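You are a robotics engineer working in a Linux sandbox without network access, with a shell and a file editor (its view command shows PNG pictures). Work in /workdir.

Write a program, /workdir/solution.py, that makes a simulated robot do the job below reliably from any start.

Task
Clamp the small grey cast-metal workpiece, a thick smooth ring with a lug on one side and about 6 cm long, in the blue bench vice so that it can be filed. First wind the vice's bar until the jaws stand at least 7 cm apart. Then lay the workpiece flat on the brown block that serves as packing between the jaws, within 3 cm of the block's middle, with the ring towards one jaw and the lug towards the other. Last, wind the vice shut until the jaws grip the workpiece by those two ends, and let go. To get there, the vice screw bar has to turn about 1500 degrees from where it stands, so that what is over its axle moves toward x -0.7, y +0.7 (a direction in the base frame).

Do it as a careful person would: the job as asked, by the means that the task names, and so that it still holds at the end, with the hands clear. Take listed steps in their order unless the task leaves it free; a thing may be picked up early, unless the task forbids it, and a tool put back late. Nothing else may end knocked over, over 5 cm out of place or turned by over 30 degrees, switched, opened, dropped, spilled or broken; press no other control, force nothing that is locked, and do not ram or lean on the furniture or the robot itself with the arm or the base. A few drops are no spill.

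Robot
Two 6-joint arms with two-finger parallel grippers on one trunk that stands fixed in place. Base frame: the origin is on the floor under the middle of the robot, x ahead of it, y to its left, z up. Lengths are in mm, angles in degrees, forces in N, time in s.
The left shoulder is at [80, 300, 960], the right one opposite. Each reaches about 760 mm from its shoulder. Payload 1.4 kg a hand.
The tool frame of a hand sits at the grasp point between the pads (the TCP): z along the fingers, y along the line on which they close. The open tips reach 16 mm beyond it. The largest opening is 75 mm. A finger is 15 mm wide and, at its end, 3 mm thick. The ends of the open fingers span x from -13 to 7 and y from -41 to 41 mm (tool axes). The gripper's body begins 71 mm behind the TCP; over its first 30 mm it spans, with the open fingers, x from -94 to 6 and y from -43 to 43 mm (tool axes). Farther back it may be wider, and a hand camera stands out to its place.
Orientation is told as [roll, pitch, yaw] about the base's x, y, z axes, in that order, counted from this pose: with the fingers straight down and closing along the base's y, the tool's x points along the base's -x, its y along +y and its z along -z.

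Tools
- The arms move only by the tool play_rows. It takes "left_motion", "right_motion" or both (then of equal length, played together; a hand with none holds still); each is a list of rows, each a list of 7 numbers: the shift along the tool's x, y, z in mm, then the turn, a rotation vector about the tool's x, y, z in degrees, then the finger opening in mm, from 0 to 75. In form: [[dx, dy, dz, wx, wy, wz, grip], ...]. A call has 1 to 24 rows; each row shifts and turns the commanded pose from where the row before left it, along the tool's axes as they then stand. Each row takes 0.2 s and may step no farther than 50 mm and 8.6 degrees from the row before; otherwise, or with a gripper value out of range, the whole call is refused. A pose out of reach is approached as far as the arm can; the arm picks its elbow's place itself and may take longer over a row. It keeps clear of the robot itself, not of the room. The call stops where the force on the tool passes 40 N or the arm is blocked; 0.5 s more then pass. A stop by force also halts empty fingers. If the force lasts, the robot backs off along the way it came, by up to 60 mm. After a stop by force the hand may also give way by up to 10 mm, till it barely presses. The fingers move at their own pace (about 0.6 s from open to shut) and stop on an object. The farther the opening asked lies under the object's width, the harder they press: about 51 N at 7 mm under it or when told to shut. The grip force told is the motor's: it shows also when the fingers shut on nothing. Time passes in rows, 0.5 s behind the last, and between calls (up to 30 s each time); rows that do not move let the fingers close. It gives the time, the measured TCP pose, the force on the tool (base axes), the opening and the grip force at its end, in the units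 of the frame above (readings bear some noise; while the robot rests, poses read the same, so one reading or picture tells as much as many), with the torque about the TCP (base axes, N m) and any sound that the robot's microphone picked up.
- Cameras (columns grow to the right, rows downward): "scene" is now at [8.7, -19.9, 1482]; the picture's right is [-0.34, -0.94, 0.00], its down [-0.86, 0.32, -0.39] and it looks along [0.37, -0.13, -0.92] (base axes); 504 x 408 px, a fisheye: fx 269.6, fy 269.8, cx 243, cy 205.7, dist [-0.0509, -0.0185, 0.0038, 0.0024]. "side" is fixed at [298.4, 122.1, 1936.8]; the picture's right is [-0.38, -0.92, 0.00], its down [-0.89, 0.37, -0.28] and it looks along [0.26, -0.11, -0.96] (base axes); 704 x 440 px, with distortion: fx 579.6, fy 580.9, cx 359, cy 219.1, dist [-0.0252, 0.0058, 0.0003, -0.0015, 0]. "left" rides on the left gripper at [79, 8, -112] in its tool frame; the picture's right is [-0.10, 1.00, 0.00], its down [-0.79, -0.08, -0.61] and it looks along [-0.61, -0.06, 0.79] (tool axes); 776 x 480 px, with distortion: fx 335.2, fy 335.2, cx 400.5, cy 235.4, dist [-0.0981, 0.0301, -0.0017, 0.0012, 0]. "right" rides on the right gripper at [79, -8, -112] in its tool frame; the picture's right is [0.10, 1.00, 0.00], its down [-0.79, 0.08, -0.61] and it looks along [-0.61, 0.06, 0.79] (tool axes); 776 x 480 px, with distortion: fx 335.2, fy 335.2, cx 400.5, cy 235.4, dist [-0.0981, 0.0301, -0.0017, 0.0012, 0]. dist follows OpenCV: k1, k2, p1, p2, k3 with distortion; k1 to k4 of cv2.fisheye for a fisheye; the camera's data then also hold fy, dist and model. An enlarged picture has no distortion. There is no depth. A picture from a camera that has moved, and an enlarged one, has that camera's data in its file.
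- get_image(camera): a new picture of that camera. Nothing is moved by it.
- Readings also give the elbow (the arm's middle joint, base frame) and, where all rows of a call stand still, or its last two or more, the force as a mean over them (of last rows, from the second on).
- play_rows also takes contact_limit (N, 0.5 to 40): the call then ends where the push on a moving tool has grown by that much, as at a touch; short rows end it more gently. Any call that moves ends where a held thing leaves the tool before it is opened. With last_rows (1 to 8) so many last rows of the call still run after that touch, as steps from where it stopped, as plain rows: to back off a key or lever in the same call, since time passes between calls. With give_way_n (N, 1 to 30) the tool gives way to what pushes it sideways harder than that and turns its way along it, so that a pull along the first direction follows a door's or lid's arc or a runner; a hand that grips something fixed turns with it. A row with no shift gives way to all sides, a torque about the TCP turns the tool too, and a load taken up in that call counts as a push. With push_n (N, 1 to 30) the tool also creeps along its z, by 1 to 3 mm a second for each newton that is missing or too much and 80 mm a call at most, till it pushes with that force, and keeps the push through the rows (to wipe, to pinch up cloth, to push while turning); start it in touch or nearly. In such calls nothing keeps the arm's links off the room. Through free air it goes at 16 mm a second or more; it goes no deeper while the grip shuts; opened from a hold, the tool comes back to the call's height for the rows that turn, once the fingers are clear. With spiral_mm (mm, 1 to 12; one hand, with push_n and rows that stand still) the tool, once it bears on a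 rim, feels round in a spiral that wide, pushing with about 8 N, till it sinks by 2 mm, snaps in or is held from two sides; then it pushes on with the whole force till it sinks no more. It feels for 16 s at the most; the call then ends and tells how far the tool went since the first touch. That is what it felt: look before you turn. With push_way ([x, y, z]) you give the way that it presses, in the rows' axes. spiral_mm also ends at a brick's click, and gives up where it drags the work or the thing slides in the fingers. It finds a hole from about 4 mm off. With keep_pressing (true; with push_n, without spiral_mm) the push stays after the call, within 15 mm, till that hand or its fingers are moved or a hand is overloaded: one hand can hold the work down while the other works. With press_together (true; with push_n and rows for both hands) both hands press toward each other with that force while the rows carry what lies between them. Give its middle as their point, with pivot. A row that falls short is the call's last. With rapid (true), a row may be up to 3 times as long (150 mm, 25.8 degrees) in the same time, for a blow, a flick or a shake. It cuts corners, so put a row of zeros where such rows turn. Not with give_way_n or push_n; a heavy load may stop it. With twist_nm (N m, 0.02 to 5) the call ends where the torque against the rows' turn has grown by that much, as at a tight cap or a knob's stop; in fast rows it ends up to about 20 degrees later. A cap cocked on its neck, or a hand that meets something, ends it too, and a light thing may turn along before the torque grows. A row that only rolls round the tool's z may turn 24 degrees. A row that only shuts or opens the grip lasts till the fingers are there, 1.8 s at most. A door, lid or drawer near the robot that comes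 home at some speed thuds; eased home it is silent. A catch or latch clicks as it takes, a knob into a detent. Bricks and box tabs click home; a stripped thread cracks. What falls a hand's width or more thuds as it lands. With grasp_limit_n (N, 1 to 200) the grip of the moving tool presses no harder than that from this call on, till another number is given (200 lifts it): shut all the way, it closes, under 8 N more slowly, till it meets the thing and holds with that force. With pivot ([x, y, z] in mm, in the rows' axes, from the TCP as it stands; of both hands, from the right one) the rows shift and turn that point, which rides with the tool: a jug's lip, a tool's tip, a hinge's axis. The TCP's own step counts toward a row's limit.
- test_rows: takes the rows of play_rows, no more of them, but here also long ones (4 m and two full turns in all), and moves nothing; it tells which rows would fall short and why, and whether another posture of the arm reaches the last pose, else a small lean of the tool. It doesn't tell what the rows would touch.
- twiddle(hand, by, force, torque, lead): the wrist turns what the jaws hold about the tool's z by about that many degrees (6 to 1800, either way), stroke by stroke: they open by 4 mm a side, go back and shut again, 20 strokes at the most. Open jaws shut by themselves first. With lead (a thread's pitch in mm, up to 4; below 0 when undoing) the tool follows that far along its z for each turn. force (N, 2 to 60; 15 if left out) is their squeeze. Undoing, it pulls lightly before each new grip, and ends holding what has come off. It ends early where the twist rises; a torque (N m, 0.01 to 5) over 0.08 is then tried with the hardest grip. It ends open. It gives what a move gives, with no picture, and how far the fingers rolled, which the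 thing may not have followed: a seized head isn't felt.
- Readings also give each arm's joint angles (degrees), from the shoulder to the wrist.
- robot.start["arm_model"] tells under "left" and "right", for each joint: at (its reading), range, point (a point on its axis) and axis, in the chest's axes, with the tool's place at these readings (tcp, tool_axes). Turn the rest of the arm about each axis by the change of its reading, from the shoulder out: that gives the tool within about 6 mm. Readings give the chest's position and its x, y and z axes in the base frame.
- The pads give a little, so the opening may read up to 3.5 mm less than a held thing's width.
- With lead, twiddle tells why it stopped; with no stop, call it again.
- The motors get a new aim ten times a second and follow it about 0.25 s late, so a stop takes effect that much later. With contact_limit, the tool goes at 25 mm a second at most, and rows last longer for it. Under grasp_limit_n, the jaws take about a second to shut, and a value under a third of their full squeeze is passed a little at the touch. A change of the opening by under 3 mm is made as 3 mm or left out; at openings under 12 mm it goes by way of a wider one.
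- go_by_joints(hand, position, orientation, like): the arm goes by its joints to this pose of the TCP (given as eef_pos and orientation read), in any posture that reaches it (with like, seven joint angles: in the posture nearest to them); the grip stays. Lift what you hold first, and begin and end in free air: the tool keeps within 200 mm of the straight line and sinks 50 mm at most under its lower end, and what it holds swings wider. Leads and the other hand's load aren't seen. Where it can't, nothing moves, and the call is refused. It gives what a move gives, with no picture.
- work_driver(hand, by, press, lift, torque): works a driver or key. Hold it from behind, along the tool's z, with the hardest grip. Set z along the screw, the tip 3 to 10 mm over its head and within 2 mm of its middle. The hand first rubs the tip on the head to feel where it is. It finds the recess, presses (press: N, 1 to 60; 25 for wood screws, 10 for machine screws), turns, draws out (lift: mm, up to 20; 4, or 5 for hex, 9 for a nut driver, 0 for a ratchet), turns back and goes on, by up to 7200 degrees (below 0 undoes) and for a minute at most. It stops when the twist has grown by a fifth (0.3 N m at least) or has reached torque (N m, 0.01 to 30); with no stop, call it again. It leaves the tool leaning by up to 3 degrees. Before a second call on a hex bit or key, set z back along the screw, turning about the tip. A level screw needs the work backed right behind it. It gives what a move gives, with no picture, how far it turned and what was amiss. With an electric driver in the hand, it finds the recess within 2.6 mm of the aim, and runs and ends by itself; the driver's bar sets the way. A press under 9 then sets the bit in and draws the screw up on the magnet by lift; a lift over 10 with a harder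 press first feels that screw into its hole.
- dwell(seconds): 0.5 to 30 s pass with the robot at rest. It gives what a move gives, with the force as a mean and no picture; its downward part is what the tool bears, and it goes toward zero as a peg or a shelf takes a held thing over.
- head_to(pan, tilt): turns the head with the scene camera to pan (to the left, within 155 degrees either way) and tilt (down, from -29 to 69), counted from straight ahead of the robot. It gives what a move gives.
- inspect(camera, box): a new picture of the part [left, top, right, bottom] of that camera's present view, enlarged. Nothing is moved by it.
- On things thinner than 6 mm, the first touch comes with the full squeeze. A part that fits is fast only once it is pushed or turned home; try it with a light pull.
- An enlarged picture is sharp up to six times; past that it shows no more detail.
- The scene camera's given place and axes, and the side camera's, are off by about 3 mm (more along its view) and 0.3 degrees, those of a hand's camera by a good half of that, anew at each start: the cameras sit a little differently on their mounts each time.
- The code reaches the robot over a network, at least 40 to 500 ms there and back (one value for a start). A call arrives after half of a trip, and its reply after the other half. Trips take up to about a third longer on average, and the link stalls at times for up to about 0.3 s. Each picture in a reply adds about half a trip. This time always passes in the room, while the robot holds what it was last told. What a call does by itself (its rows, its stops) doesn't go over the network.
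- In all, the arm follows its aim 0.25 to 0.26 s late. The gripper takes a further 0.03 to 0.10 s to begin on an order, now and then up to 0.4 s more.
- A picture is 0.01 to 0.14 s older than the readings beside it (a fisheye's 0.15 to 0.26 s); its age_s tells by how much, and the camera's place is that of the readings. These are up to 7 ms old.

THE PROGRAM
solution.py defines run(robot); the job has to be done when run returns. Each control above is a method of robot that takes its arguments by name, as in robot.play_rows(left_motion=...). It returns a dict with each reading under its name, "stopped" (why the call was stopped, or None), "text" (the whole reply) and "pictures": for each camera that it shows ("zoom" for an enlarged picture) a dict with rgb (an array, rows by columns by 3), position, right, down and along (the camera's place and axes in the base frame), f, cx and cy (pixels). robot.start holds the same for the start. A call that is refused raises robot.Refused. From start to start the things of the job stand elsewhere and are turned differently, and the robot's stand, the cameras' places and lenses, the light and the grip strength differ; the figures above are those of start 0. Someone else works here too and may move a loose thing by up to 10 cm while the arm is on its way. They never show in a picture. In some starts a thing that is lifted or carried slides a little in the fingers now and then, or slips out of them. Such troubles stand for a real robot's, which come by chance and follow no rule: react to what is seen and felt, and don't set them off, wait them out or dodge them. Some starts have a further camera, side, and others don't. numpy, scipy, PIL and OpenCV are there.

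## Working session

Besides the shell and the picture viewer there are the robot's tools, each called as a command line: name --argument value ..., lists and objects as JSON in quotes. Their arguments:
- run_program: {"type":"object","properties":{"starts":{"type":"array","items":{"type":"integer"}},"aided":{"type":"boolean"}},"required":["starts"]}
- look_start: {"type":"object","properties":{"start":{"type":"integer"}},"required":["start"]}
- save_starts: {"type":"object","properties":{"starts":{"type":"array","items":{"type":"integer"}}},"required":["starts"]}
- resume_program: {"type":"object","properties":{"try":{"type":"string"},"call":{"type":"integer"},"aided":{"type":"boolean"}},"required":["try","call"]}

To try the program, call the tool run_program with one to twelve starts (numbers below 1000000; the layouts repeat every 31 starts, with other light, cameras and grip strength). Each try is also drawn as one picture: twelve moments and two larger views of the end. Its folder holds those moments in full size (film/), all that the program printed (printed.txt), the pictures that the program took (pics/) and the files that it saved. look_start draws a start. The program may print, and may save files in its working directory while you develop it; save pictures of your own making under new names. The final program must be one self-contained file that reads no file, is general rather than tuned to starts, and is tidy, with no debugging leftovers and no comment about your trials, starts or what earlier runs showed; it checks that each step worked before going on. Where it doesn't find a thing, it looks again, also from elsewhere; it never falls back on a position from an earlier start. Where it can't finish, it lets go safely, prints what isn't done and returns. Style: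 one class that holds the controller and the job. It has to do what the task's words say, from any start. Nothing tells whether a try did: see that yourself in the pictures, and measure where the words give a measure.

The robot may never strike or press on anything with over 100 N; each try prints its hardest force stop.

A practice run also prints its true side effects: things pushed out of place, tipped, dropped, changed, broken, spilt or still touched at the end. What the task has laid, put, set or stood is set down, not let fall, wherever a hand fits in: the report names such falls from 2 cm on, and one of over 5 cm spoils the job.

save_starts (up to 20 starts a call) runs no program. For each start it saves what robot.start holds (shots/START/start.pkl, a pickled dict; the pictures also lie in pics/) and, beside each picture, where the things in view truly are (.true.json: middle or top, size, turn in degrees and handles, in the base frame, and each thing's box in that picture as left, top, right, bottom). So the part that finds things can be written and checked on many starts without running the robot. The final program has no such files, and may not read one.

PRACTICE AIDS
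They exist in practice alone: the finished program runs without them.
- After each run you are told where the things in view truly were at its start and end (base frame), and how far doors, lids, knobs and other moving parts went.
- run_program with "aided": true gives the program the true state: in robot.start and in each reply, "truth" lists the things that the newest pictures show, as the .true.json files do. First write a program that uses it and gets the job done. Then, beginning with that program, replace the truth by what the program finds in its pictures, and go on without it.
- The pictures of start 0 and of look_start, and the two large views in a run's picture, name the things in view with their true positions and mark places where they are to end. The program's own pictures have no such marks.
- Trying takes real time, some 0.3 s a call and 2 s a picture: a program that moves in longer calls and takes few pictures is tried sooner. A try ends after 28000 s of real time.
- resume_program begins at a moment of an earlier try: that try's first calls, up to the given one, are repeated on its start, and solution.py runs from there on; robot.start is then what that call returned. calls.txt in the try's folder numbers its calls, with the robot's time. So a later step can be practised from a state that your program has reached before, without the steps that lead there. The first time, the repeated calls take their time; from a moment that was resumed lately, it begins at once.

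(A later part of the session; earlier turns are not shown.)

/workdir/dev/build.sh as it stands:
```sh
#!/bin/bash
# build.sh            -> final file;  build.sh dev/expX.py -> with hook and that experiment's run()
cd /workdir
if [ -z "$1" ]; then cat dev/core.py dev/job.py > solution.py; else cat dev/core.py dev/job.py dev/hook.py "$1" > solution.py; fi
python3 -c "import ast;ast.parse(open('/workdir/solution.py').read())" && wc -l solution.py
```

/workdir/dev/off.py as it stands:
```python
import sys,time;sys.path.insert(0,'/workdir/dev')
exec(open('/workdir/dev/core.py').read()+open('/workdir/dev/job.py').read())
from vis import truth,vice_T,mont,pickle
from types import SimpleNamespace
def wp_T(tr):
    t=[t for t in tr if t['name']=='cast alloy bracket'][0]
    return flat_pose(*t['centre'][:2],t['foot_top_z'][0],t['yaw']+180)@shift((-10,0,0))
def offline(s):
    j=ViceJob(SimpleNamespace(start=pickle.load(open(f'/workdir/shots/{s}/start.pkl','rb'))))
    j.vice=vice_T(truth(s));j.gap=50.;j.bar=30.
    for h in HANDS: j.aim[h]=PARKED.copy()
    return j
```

```bash
cd /workdir && sed -n 1,380p dev/core.py
```

```text
"""Clamp the cast ring in the bench vice: wind open, lay the ring on the block, wind shut.

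Lengths are in mm and angles in degrees. Planning is done in the vice frame: its origin lies on
the bench top under the middle of the fixed jaw's face, x runs along the screw away from the bar,
and z is up. The workpiece frame lies under the middle of the ring, with x towards the lug.
"""
import heapq
import itertools
from collections import namedtuple

import cv2
import numpy as np
from scipy.spatial import ConvexHull
from scipy.spatial.transform import Rotation

HANDS = ("left", "right")
MIRROR = {"left": -1.0, "right": 1.0}
UP = np.array([0.0, 0.0, 1.0])

# The arm. Joints: turn, shoulder, elbow, wrist pitch, wrist swing, roll (the same for both sides).
SHOULDER_OUT, UPPER_ARM, FOREARM, WRIST, ELBOW_STRAIGHT = 20.0, 264.0, 252.2, 74.0, 13.75
WRIST_TO_TCP = np.array([44.0, 0.0, 166.4])
JOINT_LOW = np.array([-140.0, -88.0, ELBOW_STRAIGHT + 8, -88.0, -88.0, -118.0])
JOINT_HIGH = np.array([140.0, 118.0, 175.0, 88.0, 88.0, 118.0])
STIFFNESS = np.array([80.0, 80.0, 80.0, 10.0, 10.0, 10.0])  # N m per radian
PARKED = np.array([0.0, -30.0, 105.0, 70.0, 0.0, 0.0])
OPEN, AJAR = 75.0, 50.0
TIP_CORNER, TIP_MIDDLE, PINCH_POINT = np.array([[6.5, 0.0, 16.0], [0.8, 0.0, 16.0], [0.0, 0.0, 8.0]])

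# The vice and the workpiece.
DEGREES_PER_MM = 60.0
AXLE_HEIGHT, BAR_OUT, BAR_HALF, BAR_RADIUS = 46.0, 74.5, 85.0, 4.7
BLOCK_FROM_JAW, BLOCK_TOP = 25.0, 92.0
BENCH_EDGE = -12.0
RING_RADIUS, HOLE_RADIUS, RING_HEIGHT = 17.0, 11.0, 18.0
EAR_END, LUG_END = -21.0, 41.0

# Pinching: the hand's headings and leans that are tried, and the fingertips' heights over the support.
AZIMUTHS = np.arange(0.0, 360.0, 10.0)
TILTS = np.array([10.0, 20.0, 30.0, 38.0, 45.0, 51.0, 57.0, 63.0, 69.0])
LIFTS = (4.0, 9.0)
CARRY, BLOCKED, CLUTTER_HEIGHT = 50.0, 9.0, 21.0

# Winding: the place on the shut fingers that pushes the bar, its circle, and the stand before it.
CRANK_POINT, CRANK_RADIUS, CRANK_STANDOFF = np.array([-5.0, 0.0, 0.0]), 64.0, 45.0
CRANK_LEAD = 17.0
WIDE, GRIPPED = 77.0, 61.0  # the jaws' opening for loading, and with the workpiece clamped by its ends
MOST_TWIST = 0.42  # N m that the hand leans on the bar with, before it also trails
FINGER_AXIS = np.array([0.39, 0.0, 0.92])

Sighting = namedtuple("Sighting", "pose information ring lug")
Station = namedtuple("Station", "hand place azimuth tilt lift")


# ---------------------------------------------------------------------------------- geometry

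def turn(vector):
    return Rotation.from_rotvec(np.array(vector, float), degrees=True).as_matrix()


def turn_about(axis, angle):
    return turn(np.multiply.outer(angle, np.eye(3)[axis]).reshape(-1, 3)).reshape(*np.shape(angle), 3, 3)


def rotation_vector(matrix):
    return Rotation.from_matrix(matrix).as_rotvec(degrees=True)


def frame(rotation=np.eye(3), position=(0.0, 0.0, 0.0)):
    """One pose matrix, or a stack of them."""
    stack = np.broadcast_shapes(np.shape(rotation)[:-2], np.shape(position)[:-1])
    pose = np.zeros((*stack, 4, 4))
    pose[..., :3, :3], pose[..., :3, 3], pose[..., 3, 3] = rotation, position, 1.0
    return pose


def difference(pose, other):
    """The shift and the turn, in the common frame, that lead from the other pose to this one."""
    return np.concatenate([(pose - other)[:3, 3], rotation_vector(pose[:3, :3] @ other[:3, :3].T)])


def displaced(pose, six):
    return frame(turn(six[..., 3:]) @ pose[..., :3, :3], pose[..., :3, 3] + six[..., :3])


def lever_matrix(pose):
    """Takes a small move given in the pose's own frame to the same move in the outer frame."""
    rotation = pose[:3, :3]
    return np.block([[rotation, np.radians(np.cross(pose[:3, 3], rotation.T).T)], [np.zeros((3, 3)), rotation]])


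def shift(vector):
    return frame(position=vector)


def small_move(six):
    return frame(turn(six[3:6]), six[:3])


def six_of(pose):
    return np.concatenate([pose[..., :3, 3], rotation_vector(pose[..., :3, :3])], axis=-1)


def inverse(pose):
    return np.linalg.inv(pose)


def apply(pose, points):
    return np.asarray(points, float) @ np.swapaxes(pose[..., :3, :3], -1, -2) + pose[..., None, :3, 3]


def unit(vectors):
    return vectors / (np.linalg.norm(vectors, axis=-1, keepdims=True) + 1e-12)


def wrap(angle, period=360.0):
    return (angle + period / 2) % period - period / 2


def heading(vector):
    return np.degrees(np.arctan2(vector[..., 1], vector[..., 0]))


def direction(angle):
    angle = np.radians(angle)
    return np.stack([np.cos(angle), np.sin(angle), 0 * angle], axis=-1)


def flat_pose(x, y, z, yaw):
    return frame(turn_about(2, yaw), (x, y, z))


def hand_turn(azimuth, tilt, roll=0.0):
    """Fingers leaning by tilt from straight down towards azimuth, then rolled about themselves."""
    return turn_about(2, azimuth) @ turn_about(1, 180.0 - np.asarray(tilt)) @ turn_about(2, roll)


def straight(start, end, step=8.0):
    """Poses along a straight line, without the first."""
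    way = difference(end, start)
    count = int(max(np.linalg.norm(way[:3]) / step, np.linalg.norm(way[3:]) / 4.0)) + 1
    return displaced(start, np.arange(1, count + 1)[:, None] / count * way)


def pinch_pose(place, azimuth, tilt, lift):
    """The tool about a ring that lies at this place, with the fingertips lift above what it lies on."""
    rotation = hand_turn(azimuth, tilt)
    height = lift - (rotation @ (TIP_CORNER - PINCH_POINT))[..., 2]
    return frame(rotation, place + np.multiply.outer(height, UP) - rotation @ PINCH_POINT)


def drawn_back(pose):
    """The offset from which the empty hand comes in to this pose."""
    return 30.0 * UP - 60.0 * pose[..., :3, 2]


# -------------------------------------------------------------------------------- kinematics

def arm_points(joints):
    """Elbow, wrist pitch axis and wrist centre, from the arm's mount."""
    outward = direction(joints[..., 0])
    point, points = SHOULDER_OUT * outward, []
    leans = np.cumsum(joints[..., 1:4], axis=-1) - [0.0, ELBOW_STRAIGHT, 0.0]
    for k, length in enumerate((UPPER_ARM, FOREARM, WRIST)):
        lean = np.radians(leans[..., k, None])
        point = point + length * (np.sin(lean) * outward + np.cos(lean) * [0.0, 0.0, 1.0])
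        points.append(point)
    return points


def forward(joints):
    """The tool's pose from the arm's mount."""
    rotation = (turn_about(2, joints[..., 0]) @ turn_about(1, joints[..., 1:4].sum(-1))
                @ turn_about(0, joints[..., 4]) @ turn_about(2, joints[..., 5]))
    return frame(rotation, arm_points(joints)[2] + rotation @ WRIST_TO_TCP)


def backward(pose):
    """Joints for a tool pose from the arm's mount; out of reach gives the arm at full stretch towards it."""
    wrist = pose[..., :3, 3] - pose[..., :3, :3] @ WRIST_TO_TCP
    azimuth = heading(wrist)
    rest = turn_about(2, -azimuth) @ pose[..., :3, :3]
    pitch = np.arctan2(rest[..., 0, 2], rest[..., 2, 2]) % (2 * np.pi)
    out = np.hypot(wrist[..., 0], wrist[..., 1]) - SHOULDER_OUT - WRIST * np.sin(pitch)
    up = wrist[..., 2] - WRIST * np.cos(pitch)
    bend = np.arccos(np.clip((out**2 + up**2 - UPPER_ARM**2 - FOREARM**2) / (2 * UPPER_ARM * FOREARM), -1, 1))
    bend = np.maximum(bend, np.radians(JOINT_LOW[2] - ELBOW_STRAIGHT))
    shoulder = np.arctan2(out, up) - np.arctan2(FOREARM * np.sin(bend), UPPER_ARM + FOREARM * np.cos(bend))
    elbow = bend + np.radians(ELBOW_STRAIGHT)
    swing = -np.arcsin(np.clip(rest[..., 1, 2], -1, 1))
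    roll = np.arctan2(rest[..., 1, 0], rest[..., 1, 1])
    return np.degrees(np.stack([np.radians(azimuth), shoulder, elbow, pitch - shoulder - elbow, swing, roll], -1))


def joint_room(joints):
    """How far the tightest joint is from its end; negative where the pose can't be taken."""
    return np.minimum(joints - JOINT_LOW, JOINT_HIGH - joints).min(-1)


# ------------------------------------------------------------------------------------ shapes

def corners(*spans):
    return np.array(list(itertools.product(*spans)), float)


def circle(radius, count):
    return radius * direction((np.arange(count) + 0.5) * 360.0 / count)


def extruded(profile, half_width):
    return np.array([(x, side * half_width, z) for x, z in profile for side in (-1, 1)], float)


def cylinder(radius, low, high, x=0.0, count=24):
    return np.vstack([circle(radius, count) + (x, 0.0, z) for z in (low, high)])


def solid(points, stuff, part, rounding=0.0):
    """A convex piece: the hull of the points, grown by the rounding."""
    hull = ConvexHull(points)
    faces = hull.equations
    edges = [(*np.delete(simplex, k), f, g)
             for f, (simplex, neighbours) in enumerate(zip(hull.simplices, hull.neighbors))
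             for k, g in enumerate(neighbours) if f < g and faces[f, :3] @ faces[g, :3] < 0.9999]
    planes = np.unique(faces.round(5), axis=0) - [0.0, 0.0, 0.0, rounding]
    return dict(points=points, faces=faces, planes=planes, edges=np.array(edges),
                stuff=stuff, part=part, rounding=rounding)


def placed(pieces, pose):
    back = inverse(pose)
    return [dict(piece, points=apply(pose, piece["points"]), faces=piece["faces"] @ back,
                 planes=piece["planes"] @ back) for piece in pieces]


def vice_halves():
    """The fixed half, and the moving half with the block that rides on it, as they stand with the jaws shut."""
    plate = corners((0, 8.2), (-70.5, 70.5), (99, 125))
    jaw = corners((10.7, 23.5), (-68.3, 68.3), (101.3, 123.8))
    rim = circle(18.5, 16)
    rim = rim + np.c_[np.where(rim[:, 0] > 0, 100.9, 13.1), np.sign(rim[:, 1]) * 63.8, np.zeros(16)]
    fixed = [solid(plate, "steel", "vice"), solid(jaw, "blue", "vice", 2.5),
             solid(corners((13.4, 112.7), (-37.2, 37.2), (5, 66.6)), "blue", "vice", 2.5),
             solid(extruded([(13.4, 64), (48, 64), (36.1, 123.6), (13.4, 123.6)], 37.2), "blue", "vice", 2.5),
             solid(np.vstack([rim + (0, 0, 2.5), rim + (0, 0, 11.5)]), "blue", "vice", 2.5)]
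    hub = cylinder(14.5, 56, 85, count=16)[:, ::-1] + (0, 0, AXLE_HEIGHT)
    lower = extruded([(11.1, 33.5), (53.4, 33.5), (53.4, 69.2), (39.7, 95.7), (11.1, 95.7)], 34.7)
    upper = extruded([(11.1, 90.7), (39.7, 95.7), (32.3, 123.2), (11.1, 123.2)], 34.7)
    moving = [solid(points * (-1, 1, 1), stuff, "jaw", rounding) for points, stuff, rounding in (
        (plate, "steel", 0.0), (jaw, "blue", 2.5), (lower, "blue", 2.5), (upper, "blue", 2.5),
        (hub, "steel", 0.0), (corners((-90, 12), (-17, 17), (30, 62)), "steel", 0.0))]
    block = corners(BLOCK_FROM_JAW + np.array([-28, 28]), (-52, 52), (65, BLOCK_TOP - 3))
    return fixed, moving + [solid(block, "cork", "block", 3.0)]


FIXED_HALF, MOVING_HALF = vice_halves()
BAR = [solid(corners((-0.1, 0.1), (-0.1, 0.1), (5 - BAR_HALF, BAR_HALF - 5)), "steel", "bar", BAR_RADIUS)]
BENCH = [solid(corners((BENCH_EDGE, 900), (-190, 1500), (-900, 0)), "wood", "bench")]
WORKPIECE = [solid(cylinder(RING_RADIUS - 0.6, 0.6, RING_HEIGHT - 0.8), "cast", "ring", 0.7),
             solid(corners((15, 31), (-4.5, 4.5), (0.6, 7.4)), "cast", "lug", 0.6),
             solid(cylinder(5.5, 0.6, 11.6, x=35.0, count=12), "cast", "lug", 0.6),
             solid(corners((EAR_END + 0.6, -15), (-5, 5), (1, 17)), "cast", "ears", 0.6)]
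WORKPIECE_POINTS = np.vstack([piece["points"] for piece in WORKPIECE])
WORKPIECE_BALLS = np.array([(0, 0, 9, 20), (25, 0, 4, 7), (35, 0, 6, 8)], float)


def spoke(angle):
    """The direction of the bar at this angle, which counts from upright towards +y, the way that opens."""
    return direction(90.0 - angle)[..., (2, 0, 1)]


def hub_at(gap):
    return np.array([-gap - BAR_OUT, 0.0, AXLE_HEIGHT])


def vice_pieces(gap, bar=None):
    pieces = FIXED_HALF + placed(MOVING_HALF, shift((-gap, 0.0, 0.0)))
    return pieces if bar is None else pieces + placed(BAR, frame(turn_about(0, -bar), hub_at(gap)))


def distance_to(pieces, points):
    """Distance of each point from the nearest piece: negative inside, on the safe side at corners."""
    columns = np.ascontiguousarray(points.reshape(-1, 3).T, np.float32)
    nearest = np.full(columns.shape[1], 1e3, np.float32)
    for piece in pieces:
        planes = piece["planes"].astype(np.float32)
        np.minimum(nearest, (planes[:, :3] @ columns + planes[:, 3:]).max(0), out=nearest)
    return nearest.reshape(points.shape[:-1])


def finger_section(z):
    """Back edge (tool x) and thickness of a finger at this tool z."""
    return np.interp(-z, (-16, -4, 16, 31, 44), (-5, -15, -32, -55, -93)), 3.0 + (16.0 - z) / 3.0


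def carriage(opening, side):
    return corners((-94, -35), side * (opening / 2 + np.array([0, 42])), (-52, -75))


def hand_balls(hand, opening):
    """The hand as balls in the tool frame: x, y, z, radius. The fingertips may come nearer to things than the rest."""
    balls = []
    for z in (16, 10, 4, -4, -12, -21, -31, -44, -56):
        back, thickness = finger_section(z)
        for x in np.linspace(back, 6.5, 2 + int(-back / 18)):
            balls += [(x, side * (opening / 2 + y), z, np.interp(z, (-40, 10), (0, -3)))
                      for side in (-1, 1) for y in (0, thickness)]
    body = [corners((-94, -60, -27, 7), (-43, -14, 14, 43), (-62, -88)), carriage(opening, 1), carriage(opening, -1)]
    balls += [(*point, 0) for point in np.vstack(body)]
    balls += [(-44, 0, -105, 32), (-44, 0, -135, 32), (-44, 0, -166, 60), (-88, 0, -100, 18)]
    balls += [(x, 0, -128, 7) for x in (5, 25, 45, 62)] + [(85.5, -8 * MIRROR[hand], -120.5, 13)]
    return np.array(balls, float)


def hand_hulls(opening):
    """Point sets whose hulls cover the fingers and the gripper's body, in the tool frame."""
    hulls = [corners((-95, 8), (-44, 44), (-92, -56)), carriage(opening, 1), carriage(opening, -1)]
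    for side, levels in itertools.product((-1, 1), ((16, -16), (-16, -31), (-31, -44, -66))):
        hulls.append(np.vstack([corners((finger_section(z)[0], 7),
                                        side * (opening / 2 + np.array([0, finger_section(z)[1]])), (z,))
                                for z in levels]))
    return hulls


# ------------------------------------------------------------------------------------ vision

def camera_pose(picture):
    left, _, right = np.linalg.svd(np.array([picture["right"], picture["down"], picture["along"]]).T)
    return frame(left @ right, picture["position"])


def project(picture, points):
    """Pixels of points given in the camera's frame."""
    depth = np.maximum(points[..., 2], 1.0)
    x, y = points[..., 0] / depth, points[..., 1] / depth
    square, k = x * x + y * y, picture.get("dist")
    if picture.get("model") == "fisheye":
        angle = np.arctan(np.sqrt(square))
        scale = angle * np.polyval([*k[3::-1], 1.0], angle**2) / np.sqrt(square + 1e-12)
        x, y = x * scale, y * scale
    elif k is not None:
        square = np.minimum(square, 4.0)
        scale = np.polyval([k[4], k[1], k[0], 1.0], square)
        x, y = (x * scale + 2 * k[2] * x * y + k[3] * (square + 2 * x * x),
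                y * scale + k[2] * (square + 2 * y * y) + 2 * k[3] * x * y)
    return np.stack([picture["f"] * x + picture["cx"], picture.get("fy", picture["f"]) * y + picture["cy"]], -1)


def sample(image, pixels):
    pixels = pixels.astype(np.float32)
    return cv2.remap(image, pixels[..., 0], pixels[..., 1], cv2.INTER_LINEAR, borderMode=cv2.BORDER_REPLICATE)


def view_of(picture):
    """The picture with its layers: relative blueness and brightness, then both as they are."""
    rgb = cv2.GaussianBlur(picture["rgb"].astype(np.float32), (0, 0), 0.8)
    light, blue = rgb.sum(2) + 30.0, rgb[..., 2] - rgb[..., 0]
    layers = np.dstack([blue / light, 0.15 * np.log(light), blue, light]).astype(np.float32)
    return dict(picture, layers=layers, hidden=np.zeros(light.shape, np.uint8))


def hide(view, hulls, margin):
    """Mark what lies behind these point sets (camera frame) as not to be looked at."""
    cover = np.zeros_like(view["hidden"])
    for hull in hulls:
        if hull[:, 2].min() > 5:
            cv2.fillConvexPoly(cover, cv2.convexHull(project(view, hull).astype(np.int32)), 1)
    size = 2 * int(margin * view["f"]) + 1
    view["hidden"] |= cv2.dilate(cover, np.ones((size, size), np.uint8))


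def in_sight(view, points):
    pixels = project(view, points)
    size = np.array(view["hidden"].shape[::-1])
    inside = (points[..., 2] > 20) & (pixels > 3).all(-1) & (pixels < size - 4).all(-1)
    pixels = np.clip(pixels, 0, size - 1).astype(int)
    return inside & (view["hidden"][pixels[..., 1], pixels[..., 0]] == 0)


def first_hit(pieces, eye, points):
```

```bash
cd /workdir && sed -n 380,713p dev/core.py
```

```text
def first_hit(pieces, eye, points):
    """Along the rays from the eye through the points: depth of the first piece past the point, and its number."""
    rays = points - eye
    nearest, which = np.full(len(rays), np.inf), np.full(len(rays), -1)
    for number, piece in enumerate(pieces):
        planes = piece["planes"]
        slope = planes[:, :3] @ rays.T
        slope[np.abs(slope) < 1e-9] = 1e-9
        cut = -(planes[:, :3] @ eye + planes[:, 3])[:, None] / slope
        enter, leave = np.where(slope < 0, cut, -np.inf).max(0), np.where(slope > 0, cut, np.inf).min(0)
        hit = (enter < leave) & (enter > 0) & (enter < nearest)
        nearest[hit], which[hit] = enter[hit], number
    return (nearest - 1) * np.linalg.norm(rays, axis=1), which


def pick(edges, keep):
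    return {name: values[keep] for name, values in edges.items()}


def joined(*sets):
    return {name: np.concatenate([edges[name] for edges in sets]) for name in sets[0]}


def outline(pieces, eye, step=2.5):
    """Visible points on the pieces' outlines, with normals that point to the less blue side."""
    points, normals, owners = [], [], []
    for number, piece in enumerate(pieces):
        front = piece["faces"][:, :3] @ eye + piece["faces"][:, 3] > 0
        edges = piece["edges"][front[piece["edges"][:, 2]] != front[piece["edges"][:, 3]]]
        start, way = piece["points"][edges[:, 0]], np.diff(piece["points"][edges[:, :2]], axis=1)[:, 0]
        normal = unit(np.cross(way, start - eye))
        normal *= np.sign(((start - piece["points"].mean(0)) * normal).sum(1))[:, None]
        counts = (np.linalg.norm(way, axis=1) / step + 0.7).astype(int)
        edge = np.repeat(np.arange(len(edges)), counts)
        part = (np.arange(len(edge)) - (np.cumsum(counts) - counts)[edge] + 0.5) / counts[edge]
        points.append(start[edge] + part[:, None] * way[edge] + normal[edge] * piece["rounding"])
        normals.append(normal[edge])
        owners.append(np.full(len(edge), number))
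    points, normals, owners = np.vstack(points), np.vstack(normals), np.concatenate(owners)
    rounding = np.array([piece["rounding"] for piece in pieces])[owners]
    inner = first_hit(pieces, eye, points - normals)[1]
    depth, outer = first_hit(pieces, eye, points + normals * (1.0 + 0.45 * rounding[:, None]))
    ranks = {"blue": 2, "cast": 1, "steel": 0, "wood": 0, "cork": -1}
    blueness = np.array([ranks[piece["stuff"]] for piece in pieces] + [0])
    sign = np.sign(blueness[owners] - blueness[outer])
    edges = dict(point=points, normal=normals * sign[:, None], layer=np.zeros(len(points), int),
                 part=np.array([piece["part"] for piece in pieces])[owners])
    return pick(edges, (inner == owners) & (depth > -3 - rounding) & (sign != 0))


def workpiece_edges(pose, eye, others=()):
    """The workpiece's outline, and the rims of its bright top faces with normals to the darker side."""
    own = placed(WORKPIECE, pose)
    pieces = own + list(others)
    edges = outline(pieces, eye, 1.5)
    sets = [pick(edges, np.isin(edges["part"], ("ring", "lug", "ears")))]
    for part, x, z, radius, sense in (("ring", 0, 17.6, HOLE_RADIUS, -1), ("ring", 0, 17.2, RING_RADIUS, 1),
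                                      ("lug", 35, 11.8, 2.6, -1), ("lug", 35, 11.4, 6.0, 1)):
        spokes = circle(1.0, int(4 * radius))
        points = apply(pose, spokes * radius + (x, 0, z))
        normals = sense * spokes @ pose[:3, :3].T
        sight = unit(points - eye)
        keep = first_hit(pieces, eye, points + pose[:3, 2] * 1.2)[0] > -1.0
        if sense > 0:
            keep &= ((normals * sight).sum(1) < -0.1) & (np.abs(spokes[:, 0]) < 0.93)
        across = unit(np.cross(np.cross(pose[:3, 2], normals), sight))
        across *= np.sign((across * normals).sum(1))[:, None]
        sets.append(pick(dict(point=points, normal=across, layer=np.ones(len(points), int),
                              part=np.full(len(points), part)), keep))
    return joined(*sets)


def seen_from(view, camera, edges):
    """The edges that the view shows, with their pixels and their normals in the picture."""
    back = inverse(camera)
    edges = pick(edges, in_sight(view, apply(back, edges["point"])))
    pixels = project(view, apply(back, edges["point"]))
    beside = project(view, apply(back, edges["point"] + 0.2 * edges["normal"]))
    return dict(edges, pixel=pixels, across=unit(beside - pixels))


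def slopes(view, blur):
    """For both layers, the way downhill at each pixel, nearly of length one on a clear edge."""
    smooth = cv2.GaussianBlur(view["layers"][..., :2], (0, 0), blur)
    slope = -np.stack(np.gradient(smooth, axis=(1, 0)), -1)
    slope /= np.linalg.norm(slope, axis=-1, keepdims=True) + 0.012 / blur
    return slope.reshape(*smooth.shape[:2], 4).astype(np.float32)


def agreement(field, edges, offsets):
    """How well the picture's slopes agree with the edges when these are moved by each pixel offset."""
    weights = (np.eye(2)[edges["layer"]][:, :, None] * edges["across"][:, None]).reshape(-1, 4)
    scores = [np.einsum("onk,nk->o", sample(field, edges["pixel"] + some[:, None]), weights)
              for some in np.array_split(offsets, len(offsets) // 4000 + 1)]
    return np.concatenate(scores) / len(weights)


def pixel_grid(reach, step):
    span = np.arange(-int(reach / step), int(reach / step) + 1) * step
    return corners(span, span)


def fit_edges(view, edges, model, spread, reaches):
    """Least-squares fit of model(x), the edges' points in the camera's frame, to the picture.

    x starts at zero with the covariance spread; reaches are the search widths in pixels. Gives
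    x, the information matrix of the picture alone, and for each edge point whether it was found.
    """
    prior = np.linalg.inv(spread)
    x, rows = np.zeros(len(prior)), np.arange(len(edges["layer"]))
    for reach in reaches:
        points = model(x)
        pixels, pixel_size = project(view, points), np.median(points[:, 2]) / view["f"]
        steps = np.arange(-reach - 1.5, reach + 1.6, 0.5)
        profile = sample(view["layers"], pixels[:, None] + steps[:, None] * edges["across"][:, None])
        drop, steps = profile[:, :-4] - profile[:, 4:], steps[2:-2]
        strength, plain = drop[rows, :, edges["layer"]], drop[rows, :, edges["layer"] + 2]
        best = np.argmax(strength * np.exp(-0.5 * (steps / reach) ** 2), axis=1)
        plain = plain * (np.abs(steps - steps[best][:, None]) <= 2.5)
        peak = np.maximum(plain - 0.5 * plain.max(1, keepdims=True), 0) + 1e-9
        offset = (peak * steps).sum(1) / peak.sum(1)
        strength = strength[rows, best] * (plain.max(1) > 0)
        noise = np.hypot(0.7, 0.6 / pixel_size)
        weight = np.clip((strength - 0.003) / 0.015, 0, 1) / (1 + (3 * offset / reach) ** 2) / (3 * noise) ** 2
        slope = np.stack([((project(view, model(x + 1e-3 * axis)) - pixels) * edges["across"]).sum(1) / 1e-3
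                          for axis in np.eye(len(x))], axis=1)
        information = slope.T @ (slope * weight[:, None])
        x = x + np.linalg.solve(information + prior, slope.T @ (weight * offset) - prior @ x)
    return x, information, (strength > 0.005) & (np.abs(offset) < 1.5 * noise)


def narrowing(widest, narrowest=2.5):
    return np.geomspace(max(widest, narrowest), narrowest, 6)


def variances(*sigmas):
    return np.diag(np.square(np.array(sigmas, float)))


LYING = variances(3, 3, 0.01, 0.01, 0.01, 6)


def top_view(view, camera, middle, half, step, height):
    """The picture's layers laid out on a level square about the middle, and the points of that square."""
    span = np.arange(-half, half + 0.1, step)
    points = np.stack([*np.meshgrid(middle[0] + span, middle[1] + span), np.full((len(span),) * 2, height)], -1)
    local = apply(inverse(camera), points)
    return sample(view["layers"], project(view, local)), points, in_sight(view, local)


def ray_through(view, pixel):
    """The unit ray of a pixel, in the camera's frame."""
    ray = np.array([0.0, 0.0, 1.0])
    for _ in range(30):
        ray[:2] += (pixel - project(view, 1e3 * ray)) / view["f"]
    return unit(ray)


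def vice_candidates(view):
    """Pixels in the middle of brown patches that have strong blue on all sides, the best first."""
    rgb = cv2.GaussianBlur(view["rgb"].astype(np.float32), (0, 0), 0.7)
    red, green, blue = np.moveaxis(rgb, -1, 0)
    tint = view["layers"][..., 0] - np.median(view["layers"][..., 0])
    brown = ((tint < -0.06) & (green > 0.55 * red) & (green > 1.15 * blue)).astype(np.float32)
    strong_blue = (tint > 0.09).astype(np.float32)
    score = cv2.GaussianBlur(strong_blue, (0, 0), view["f"] / 25) * (0.03 + cv2.GaussianBlur(brown, (0, 0), view["f"] / 60))
    pixels = []
    while len(pixels) < 3 and score.max() > 0.002:
        pixels.append(np.array(cv2.minMaxLoc(score)[3], float))
        cv2.circle(score, tuple(int(value) for value in pixels[-1]), int(view["f"] / 8), 0.0, -1)
    return pixels


def fit_vice(view, camera, gap, bar, loose):
    """Refine the camera's pose in the vice frame and the jaws' opening; also gives the share of edges found."""
    spread = variances(20, 20, 20, 0.4, 0.4, 8, 10) if loose else variances(1, 1, 1, 0.1, 0.1, 0.2, 4)
    for widest in (0.012 * view["f"], 4.0) if loose else (0.005 * view["f"], 3.0):
        edges = seen_from(view, camera, outline(vice_pieces(gap, bar), camera[:3, 3]))
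        edges = pick(edges, edges["part"] != "bar")
        if len(edges["part"]) < 60:
            return camera, gap, 0.0
        slide = np.outer(edges["part"] != "vice", (-1.0, 0.0, 0.0))
        back = inverse(camera)
        x, _, found = fit_edges(view, edges, lambda x: apply(back @ small_move(x), edges["point"] + x[6] * slide),
                                spread, narrowing(widest))
        camera, gap = inverse(small_move(x)) @ camera, gap + x[6]
    return camera, gap, found.mean()


def search_vice(view):
    """The vice near the middle of an enlarged picture: camera pose in its frame, opening, share of edges found."""
    camera = camera_pose(view)
    size = np.array(view["hidden"].shape[::-1])
    ray = camera[:3, :3] @ ray_through(view, size / 2)
    blur = view["f"] / 300
    field, offsets, guesses = slopes(view, blur), pixel_grid(0.2 * size[0], 1.5 * blur), []
    for yaw, height in itertools.product(heading(ray) + np.arange(-100, 101, 8), (760.0, 830.0, 900.0, 970.0)):
        block = camera[:3, 3] + ray * (height + BLOCK_TOP - camera[2, 3]) / ray[2]
        vice = frame(turn_about(2, yaw), block) @ shift((55.0 - BLOCK_FROM_JAW, 0.0, -BLOCK_TOP))
        local = inverse(vice) @ camera
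        edges = seen_from(view, local, outline(vice_pieces(55.0), local[:3, 3], 7.0))
        if len(edges["part"]) > 40:
            scores = agreement(field, edges, offsets)
            depth = np.linalg.norm(block - camera[:3, 3]) * (ray @ camera[:3, 2])
            moved = np.append(offsets[scores.argmax()], 0.0) * depth / view["f"]
            guesses.append((scores.max(), local @ shift(-moved)))
    guesses.sort(key=lambda guess: -guess[0])
    fits = [fit_vice(view, local, 55.0, None, True) for _, local in guesses[:4]]
    camera, gap, _ = max(fits, key=lambda fit: fit[2], default=(camera, 55.0, 0.0))
    fits = [fit_vice(view, camera @ shift((0.0, down, 0.0)), gap + wider, None, True)
            for wider, down in itertools.product((-6.0, 0.0, 6.0, 14.0), (-3.0, 3.0))]
    return max(fits, key=lambda fit: fit[2])


def find_bar(view, camera, gap):
    """The bar's angle, and by how much it stands out from any other angle."""
    angles, eye, back = np.arange(0.0, 180.0, 1.5), camera[:3, 3], inverse(camera)
    spokes = spoke(angles)
    along = np.concatenate([np.arange(-76.0, -19, 3), np.arange(22.0, 77, 3)])
    middle = hub_at(gap) + along[:, None] * spokes[:, None]
    across = unit(np.cross(spokes[:, None], middle - eye))
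    score = np.zeros(middle.shape[:2])
    for side in (-1, 1):
        inner, outer = (sample(view["layers"], project(view, apply(back, middle + across * side * offset)))
                        for offset in (BAR_RADIUS - 1.7, BAR_RADIUS + 1.7))
        step = np.linalg.norm((inner - outer)[..., :2], axis=-1)
        score += step / (step + 0.03)
    free = first_hit(vice_pieces(gap), eye, middle.reshape(-1, 3))[0].reshape(score.shape) > 0
    free &= in_sight(view, apply(back, middle))
    score = ((score * free).sum(1) + 8 * np.median(score)) / (free.sum(1) + 8)
    best = angles[score.argmax()]
    return best, score.max() - score[np.abs(wrap(angles - best, 180.0)) > 15].max()


def fit_hand_camera(view, camera, spread, pieces):
    """The hand camera's pose in the vice frame, the picture's information on it, and the share of edges found."""
    edges = outline(pieces, camera[:3, 3], 2.0)
    edges = pick(edges, np.isin(edges["part"], ("vice", "jaw", "block")))
    sigma = np.sqrt(np.diag(spread))
    distance = np.linalg.norm(edges["point"] - camera[:3, 3], axis=1).mean()
    reach = np.clip(2.5 * view["f"] * (sigma[:2].max() / distance + np.radians(sigma[3:5].max())), 12, 70)
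    blur = max(1.5, reach / 25)
    field, offsets, guesses = slopes(view, blur), pixel_grid(reach, blur), []
    for roll in (-6, -3, 0, 3, 6) if sigma[5] > 1.2 else (0,):
        rolled = camera @ frame(turn_about(2, roll))
        seen = seen_from(view, rolled, pick(edges, slice(None, None, 2)))
        if len(seen["part"]) > 25:
            scores, middle = agreement(field, seen, offsets), seen["pixel"].mean(0)
            swing = np.cross(ray_through(view, middle + offsets[scores.argmax()]), ray_through(view, middle))
            guesses.append((scores.max(), rolled @ frame(turn(np.degrees(swing)))))
    if not guesses:
        return camera, np.zeros((6, 6)), 0.0
    camera = max(guesses, key=lambda guess: guess[0])[1]
    for widest in (max(6.0, reach / 4), 5.0):
        edges = seen_from(view, camera, outline(pieces, camera[:3, 3], 2.0))
        edges = pick(edges, np.isin(edges["part"], ("vice", "jaw", "block")))
        if len(edges["part"]) < 50:
            return camera, np.zeros((6, 6)), 0.0
        back = inverse(camera)
        x, information, found = fit_edges(view, edges, lambda x: apply(inverse(small_move(x)) @ back, edges["point"]),
                                          variances(15, 15, 15, 4, 4, 4), narrowing(widest))
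        camera = camera @ small_move(x)
    return camera, information, found.mean()


def ring_candidates(view, camera, middle, half, floor, count):
    """The places on a level square where the picture looks most like the ring's top face."""
    step = 1.2
    layers, points, visible = top_view(view, camera, middle, half, step, floor + RING_HEIGHT)
    field = slopes(dict(layers=layers), 1.2) * visible[..., None]
    span = np.arange(-16, 17) * step
    spokes = np.dstack(np.meshgrid(span, span))
    radius = np.linalg.norm(spokes, axis=2)
    outer, inner = (np.exp(-0.5 * ((radius - rim) / step) ** 2) for rim in (RING_RADIUS, HOLE_RADIUS))
    kernel = np.dstack([unit(spokes) * outer[..., None], unit(spokes) * (0.6 * outer - 1.5 * inner)[..., None]])
    score = sum(cv2.filter2D(np.float32(field[..., k]), -1, np.float32(kernel[..., k])) for k in range(4))
    places = []
    for _ in range(count):
        column, row = cv2.minMaxLoc(score)[3]
        places.append(points[row, column] - (0.0, 0.0, RING_HEIGHT))
        cv2.circle(score, (column, row), 14, -1e3, -1)
    return places


def fit_workpiece(view, camera, pose, spread, widest, others):
    """Refine the workpiece's pose; gives it with the picture's information and the shares of edges found."""
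    for reach in (widest, 3.0):
        edges = seen_from(view, camera, workpiece_edges(pose, camera[:3, 3], others))
        if (edges["part"] == "ring").sum() < 25:
            return Sighting(pose, np.zeros((6, 6)), 0.0, 0.0)
        own, onward = apply(inverse(pose), edges["point"]), inverse(camera) @ pose
        x, information, found = fit_edges(view, edges, lambda x: apply(onward @ small_move(x), own), spread,
                                          narrowing(reach))
        pose = pose @ small_move(x)
    ring = edges["part"] == "ring"
    return Sighting(pose, information, found[ring].mean(), found[~ring].sum() / max((~ring).sum(), 20))


def best_of(sightings, pose):
    return max(sightings, key=lambda seen: seen.ring + 0.5 * seen.lug, default=Sighting(pose, np.zeros((6, 6)), 0.0, 0.0))


def track_workpiece(view, camera, pose, reach, spread, others):
    """The workpiece within reach mm of this pose across the line of sight."""
    edges = seen_from(view, camera, workpiece_edges(pose, camera[:3, 3], others))
    if len(edges["part"]) < 25:
        return best_of([], pose)
    pixel_size = apply(inverse(camera), [pose[:3, 3]])[0, 2] / view["f"]
    blur = max(1.3, 0.7 / pixel_size)
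    offsets = pixel_grid(reach / pixel_size, blur)
    offset = offsets[agreement(slopes(view, blur), edges, offsets).argmax()]
    return fit_workpiece(view, camera, shift(camera[:3, :2] @ offset * pixel_size) @ pose, spread, 4 * blur, others)


def search_workpiece(view, camera, place, others):
    """The workpiece lying flat, turned any way, with its ring near this place."""
    eye, field = camera[:3, 3], slopes(view, 1.3)
    edges = seen_from(view, camera, workpiece_edges(shift(place), eye, others))
    edges = pick(edges, edges["part"] == "ring")
    if len(edges["part"]) < 25:
        return best_of([], shift(place))
    nearby = place + np.c_[pixel_grid(4.0, 0.5), np.zeros(17 * 17)]
    pixels = project(view, apply(inverse(camera), np.vstack([place, nearby])))
    place = nearby[agreement(field, edges, pixels[1:] - pixels[0]).argmax()]
    guesses = []
    for yaw in np.arange(0.0, 360.0, 6.0):
        pose = flat_pose(*place, yaw)
        edges = seen_from(view, camera, workpiece_edges(pose, eye, others))
        edges = pick(edges, edges["part"] != "ring")
        count = len(edges["part"])
        if count:
            guesses.append((agreement(field, edges, pixel_grid(1.0, 1.0)).max() * count / (count + 25), pose))
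    guesses.sort(key=lambda guess: -guess[0])
    return best_of([fit_workpiece(view, camera, pose, LYING, 4.0, others) for _, pose in guesses[:3]], shift(place))
```

```bash
cd /workdir && cat dev/hook.py dev/full.py dev/exp7.py dev/ed.py dev/t_plan.py
```

```text
# ---- development only
import pickle, time, traceback
np.set_printoptions(precision=1, suppress=True, linewidth=200)


class Spy:
    def __init__(self, robot):
        self.robot, self.start, self.Refused = robot, robot.start, robot.Refused
        self.log, self.truth, self.job, self.n = [], {}, None, 0
        self.note(robot.start)

    def note(self, reply):
        for thing in reply.get("truth") or []:
            self.truth[thing["name"]] = thing

    def __getattr__(self, name):
        def call(**kwargs):
            reply = getattr(self.robot, name)(**kwargs)
            self.n += 1
            self.note(reply)
            state = {k: pickle.loads(pickle.dumps(v)) for k, v in vars(self.job).items() if k not in ("robot", "scene", "reading", "stations", "taken_from", "clutter")} if self.job else {}
            if self.job:
                state["reading"] = {k: v for k, v in self.job.reading.items() if k != "pictures"}
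            self.log.append(dict(n=self.n, name=name, kwargs=kwargs, reply=reply, state=state))
            if reply.get("stopped"):
                print(f"  #{self.n} STOP", reply["stopped"])
            return reply
        return call

    def save(self):
        pickle.dump(self.log, open("log.pkl", "wb"))


def traced(name, show):
    plain = getattr(ViceJob, name)
    def method(self, *args, **kwargs):
        began = time.process_time()
        result = plain(self, *args, **kwargs)
        text = str(show(self, result, *args)).replace("np.float64", "").replace("array", "").replace("(", "").replace(")", "").replace("'", "")
        print(f"#{self.robot.n} t={self.reading.get('time_s', 0):.0f} {name}:", " ".join(text.split()))
        return result
    setattr(ViceJob, name, method)


def true_now(job):
    return [job.robot.truth.get(name, {}).get("now") for name in ("vice screw bar", "vice jaw")]


plain_fit_hand_camera = fit_hand_camera
def fit_hand_camera(view, camera, spread, pieces):
    result = plain_fit_hand_camera(view, camera, spread, pieces)
    tcp = np.array([[-8.0, 67.0, 137.0]])
    print("   hand fit: found %.2f" % result[2], "cam miss", six_of(inverse(camera) @ result[0]), "tcp miss", (apply(result[0], tcp) - apply(camera, tcp))[0],
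          "sigma", np.sqrt(np.diag(np.linalg.inv(result[1] + 1e-6 * np.eye(6)))))
    return result


traced("find_vice", lambda j, r: (six_of(j.vice), round(j.gap, 1), j.bar))
traced("measure_vice", lambda j, r: (round(j.gap, 1), j.bar, true_now(j)))
traced("sight_vice", lambda j, r, hand, *a: (hand, j.error[hand]))
traced("plan_crank", lambda j, r: (r[0], r[1][:, 2].round(2) * 10, r[1][:, 0].round(2) * 10))


def crank_line(j, r, by, twist):
    hand = j.crank[0]
    spot = apply(j.tool(hand), [CRANK_POINT])[0] - hub_at(j.gap)
    return "by %.0f ff %.2f felt %.2f finger %.0f bar %.0f gap %.1f R %.0f x %.1f" % (by, twist, r, j.finger, j.bar, j.gap, np.hypot(*spot[1:]), spot[0]), true_now(j), j.push(hand)


traced("push_bar", crank_line)


def true_vice(j):
    b = j.robot.truth["vice screw bar"]
    a = -np.array(b["axis"])
    return flat_pose(*(np.array(b["pivot"]) + (58 + b["now"] / 60) * a)[:2], 868, heading(a))


def true_piece(j):
    """x, y, z, yaw in the true vice frame, and the height"""
    t = j.robot.truth.get("cast alloy bracket")
    if t is None or "vice screw bar" not in j.robot.truth:
        return None
    pose = inverse(true_vice(j)) @ flat_pose(*t["centre"][:2], t["foot_top_z"][0], t["yaw"] + 180) @ shift((-10, 0, 0))
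    return np.array([*pose[:3, 3], heading(pose[:3, 0]), t["foot_top_z"][1] - t["foot_top_z"][0], t["tilt"]])


def four(pose):
    return np.array([*pose[:3, 3], heading(pose[:3, 0]), np.degrees(np.arccos(np.clip(pose[2, 2], -1, 1)))])


def station_text(st):
    return "%s %s az%.0f t%.0f l%.0f" % (st.hand[0], st.place, wrap(st.azimuth), st.tilt, st.lift)


traced("find_workpiece", lambda j, r: (four(j.piece), "true", true_piece(j)))
traced("sight_workpiece", lambda j, r, hand: (four(r), "true", true_piece(j), j.error[hand]))
traced("approach", lambda j, r, hand, pose, *a: (difference(j.tool(hand), pose), "push", j.push(hand), "true", true_piece(j)))
traced("plan_move", lambda j, r: (round(r[3]), station_text(r[0]), station_text(r[1]), r[2]))
traced("pick_up", lambda j, r, st: (j.reading[st.hand + "_finger_gap"], four(j.tool(st.hand) @ j.held[st.hand]), "true", true_piece(j)))
traced("put_down", lambda j, r, st, yaw: (four(j.piece), "true", true_piece(j)))


plain_track = track_workpiece
def track_workpiece(view, camera, pose, *args):
    seen = plain_track(view, camera, pose, *args)
    print("   track: ring %.2f lug %.2f" % (seen.ring, seen.lug), difference(seen.pose, pose))
    return seen


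def run(robot):
    import io, contextlib
    spy = Spy(robot)
    j = spy.job = ViceJob(spy)
    text = io.StringIO()
    with contextlib.redirect_stdout(text):
        try:
            j.run()
        except Exception:
            traceback.print_exc(file=text)
    open("trace.txt", "w").write(text.getvalue())
    print("\n".join(line[:150] for line in text.getvalue().split("\n") if not line.startswith(("#", "  ")))[-700:])
    for e in spy.log:
        e["state"].pop("stations", None)
    spy.save()


def run(robot):
    spy = Spy(robot)
    j = spy.job = ViceJob(spy)
    try:
        j.fold_arms(); j.find_vice(); j.find_workpiece(); j.survey_bench()
        hand = "left"
        mount = j.mount_pose(hand)[:3, 3]
        out = unit((j.piece[:3, 3] - mount) * (1, 1, 0)); az = heading(out)
        far = np.linalg.norm((j.piece[:3, 3] - mount)[:2]) > 740
        if far:
            R, tip, f0, z0 = hand_turn(az - 16, 68, 90), np.array([0.8, -3.0, 16.0]), -5.0, 18.0
        else:
            R, tip, f0, z0 = hand_turn(az, 52, 0), TIP_CORNER, -1.0, 12.0
        P = j.piece
        def pose(f, z): return frame(R, P[:3, 3] * (1, 1, 0) + out * f + (0, 0, z) - R @ tip)
        print("joints", j.solve(hand, pose(f0, z0)), j.clearance(hand, j.solve(hand, pose(f0, z0)), 0, j.fixtures()))
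        j.travel(hand, j.solve(hand, pose(-70, 55)))
        P = j.sight_workpiece(hand)
        j.approach(hand, pose(f0, 26))
        for f, z in ((f0, 18), (f0, 10), (f0, 2), (f0 - 10, 2), (f0 - 20, 2), (f0 - 35, 2), (f0 - 50, 2), (f0 - 65, 2), (f0 - 65, 45)):
            j.slide(hand, pose(f, z), 6.0)
            if f in (f0, f0 - 35): j.hand_view(hand)
            t = true_piece(j)
            print(f, z, "tip", apply(j.tool(hand), [tip])[0], j.push(hand), "piece", t, "in %.0f" % ((P[:3, 3] - t[:3]) @ out))
    except Exception:
        traceback.print_exc(file=__import__("sys").stdout)
    spy.save()
class Ed:
    def __init__(s,p): s.p='/workdir/dev/'+p; s.t=open(s.p).read()
    def rep(s,a,b):
        assert s.t.count(a)==1,(s.t.count(a),a); s.t=s.t.replace(a,b); return s
    def between(s,a,b,new):
        i=s.t.index(a); k=s.t.index(b,i) if b else len(s.t); s.t=s.t[:i]+new+s.t[k:]; return s
    def save(s): open(s.p,'w').write(s.t)
from off import *
np.set_printoptions(precision=0,suppress=True,linewidth=200)
L=pickle.load(open('/workdir/runs/008_start4/log.pkl','rb'));e=L[-1]
ref=offline(4);vars(ref).update({k:v for k,v in e['state'].items() if k in('vice','scene_to_vice','gap','bar')})
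v=view_of(e['reply']['pictures']['zoom'])
def prepared(s,gap=77.):
    j=offline(s);j.wish=dict(j.aim);j.gap=gap;j.bar=90.
    j.look_at=lambda *a:(dict(v,hidden=v['hidden'].copy()),ref.scene_to_vice@camera_pose(v))
    j.piece=inverse(ref.vice)@wp_T(truth(4));j.survey_bench()
    j.piece=inverse(j.vice)@wp_T(truth(s));j.piece[2,3]=0
    return j
def show(st): return '%s %s az%.0f t%.0f l%.0f'%(st.hand[0],st.place,wrap(st.azimuth),st.tilt,st.lift)
if __name__=='__main__':
  for s in [int(a) for a in sys.argv[1:]] or range(31):
    j=prepared(s);t=time.time();out=[]
    print(s,'yaw %.0f'%heading(j.piece[:3,0]),end=' ')
    for k in range(5):
        pick,put,yaw,cost,st=j.plan_move()
        if k==0: print('best stage',j.stages[st.argmin()],st.min().round(),'%.1fs'%(time.time()-t))
        if not np.isfinite(cost):
            print('    none')
            if k: break
            j.piece=flat_pose(*j.stages[st.argmin()],heading(j.piece[:3,0]));continue
        print('    %.0f:'%cost,show(pick),'->',show(put),'yaw',yaw)
        j.piece=flat_pose(*put.place,yaw)
        if put.place[2] and yaw%180==0: break
```

```bash
cd /workdir && dev/build.sh dev/full.py
```

```text
1541 solution.py
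```

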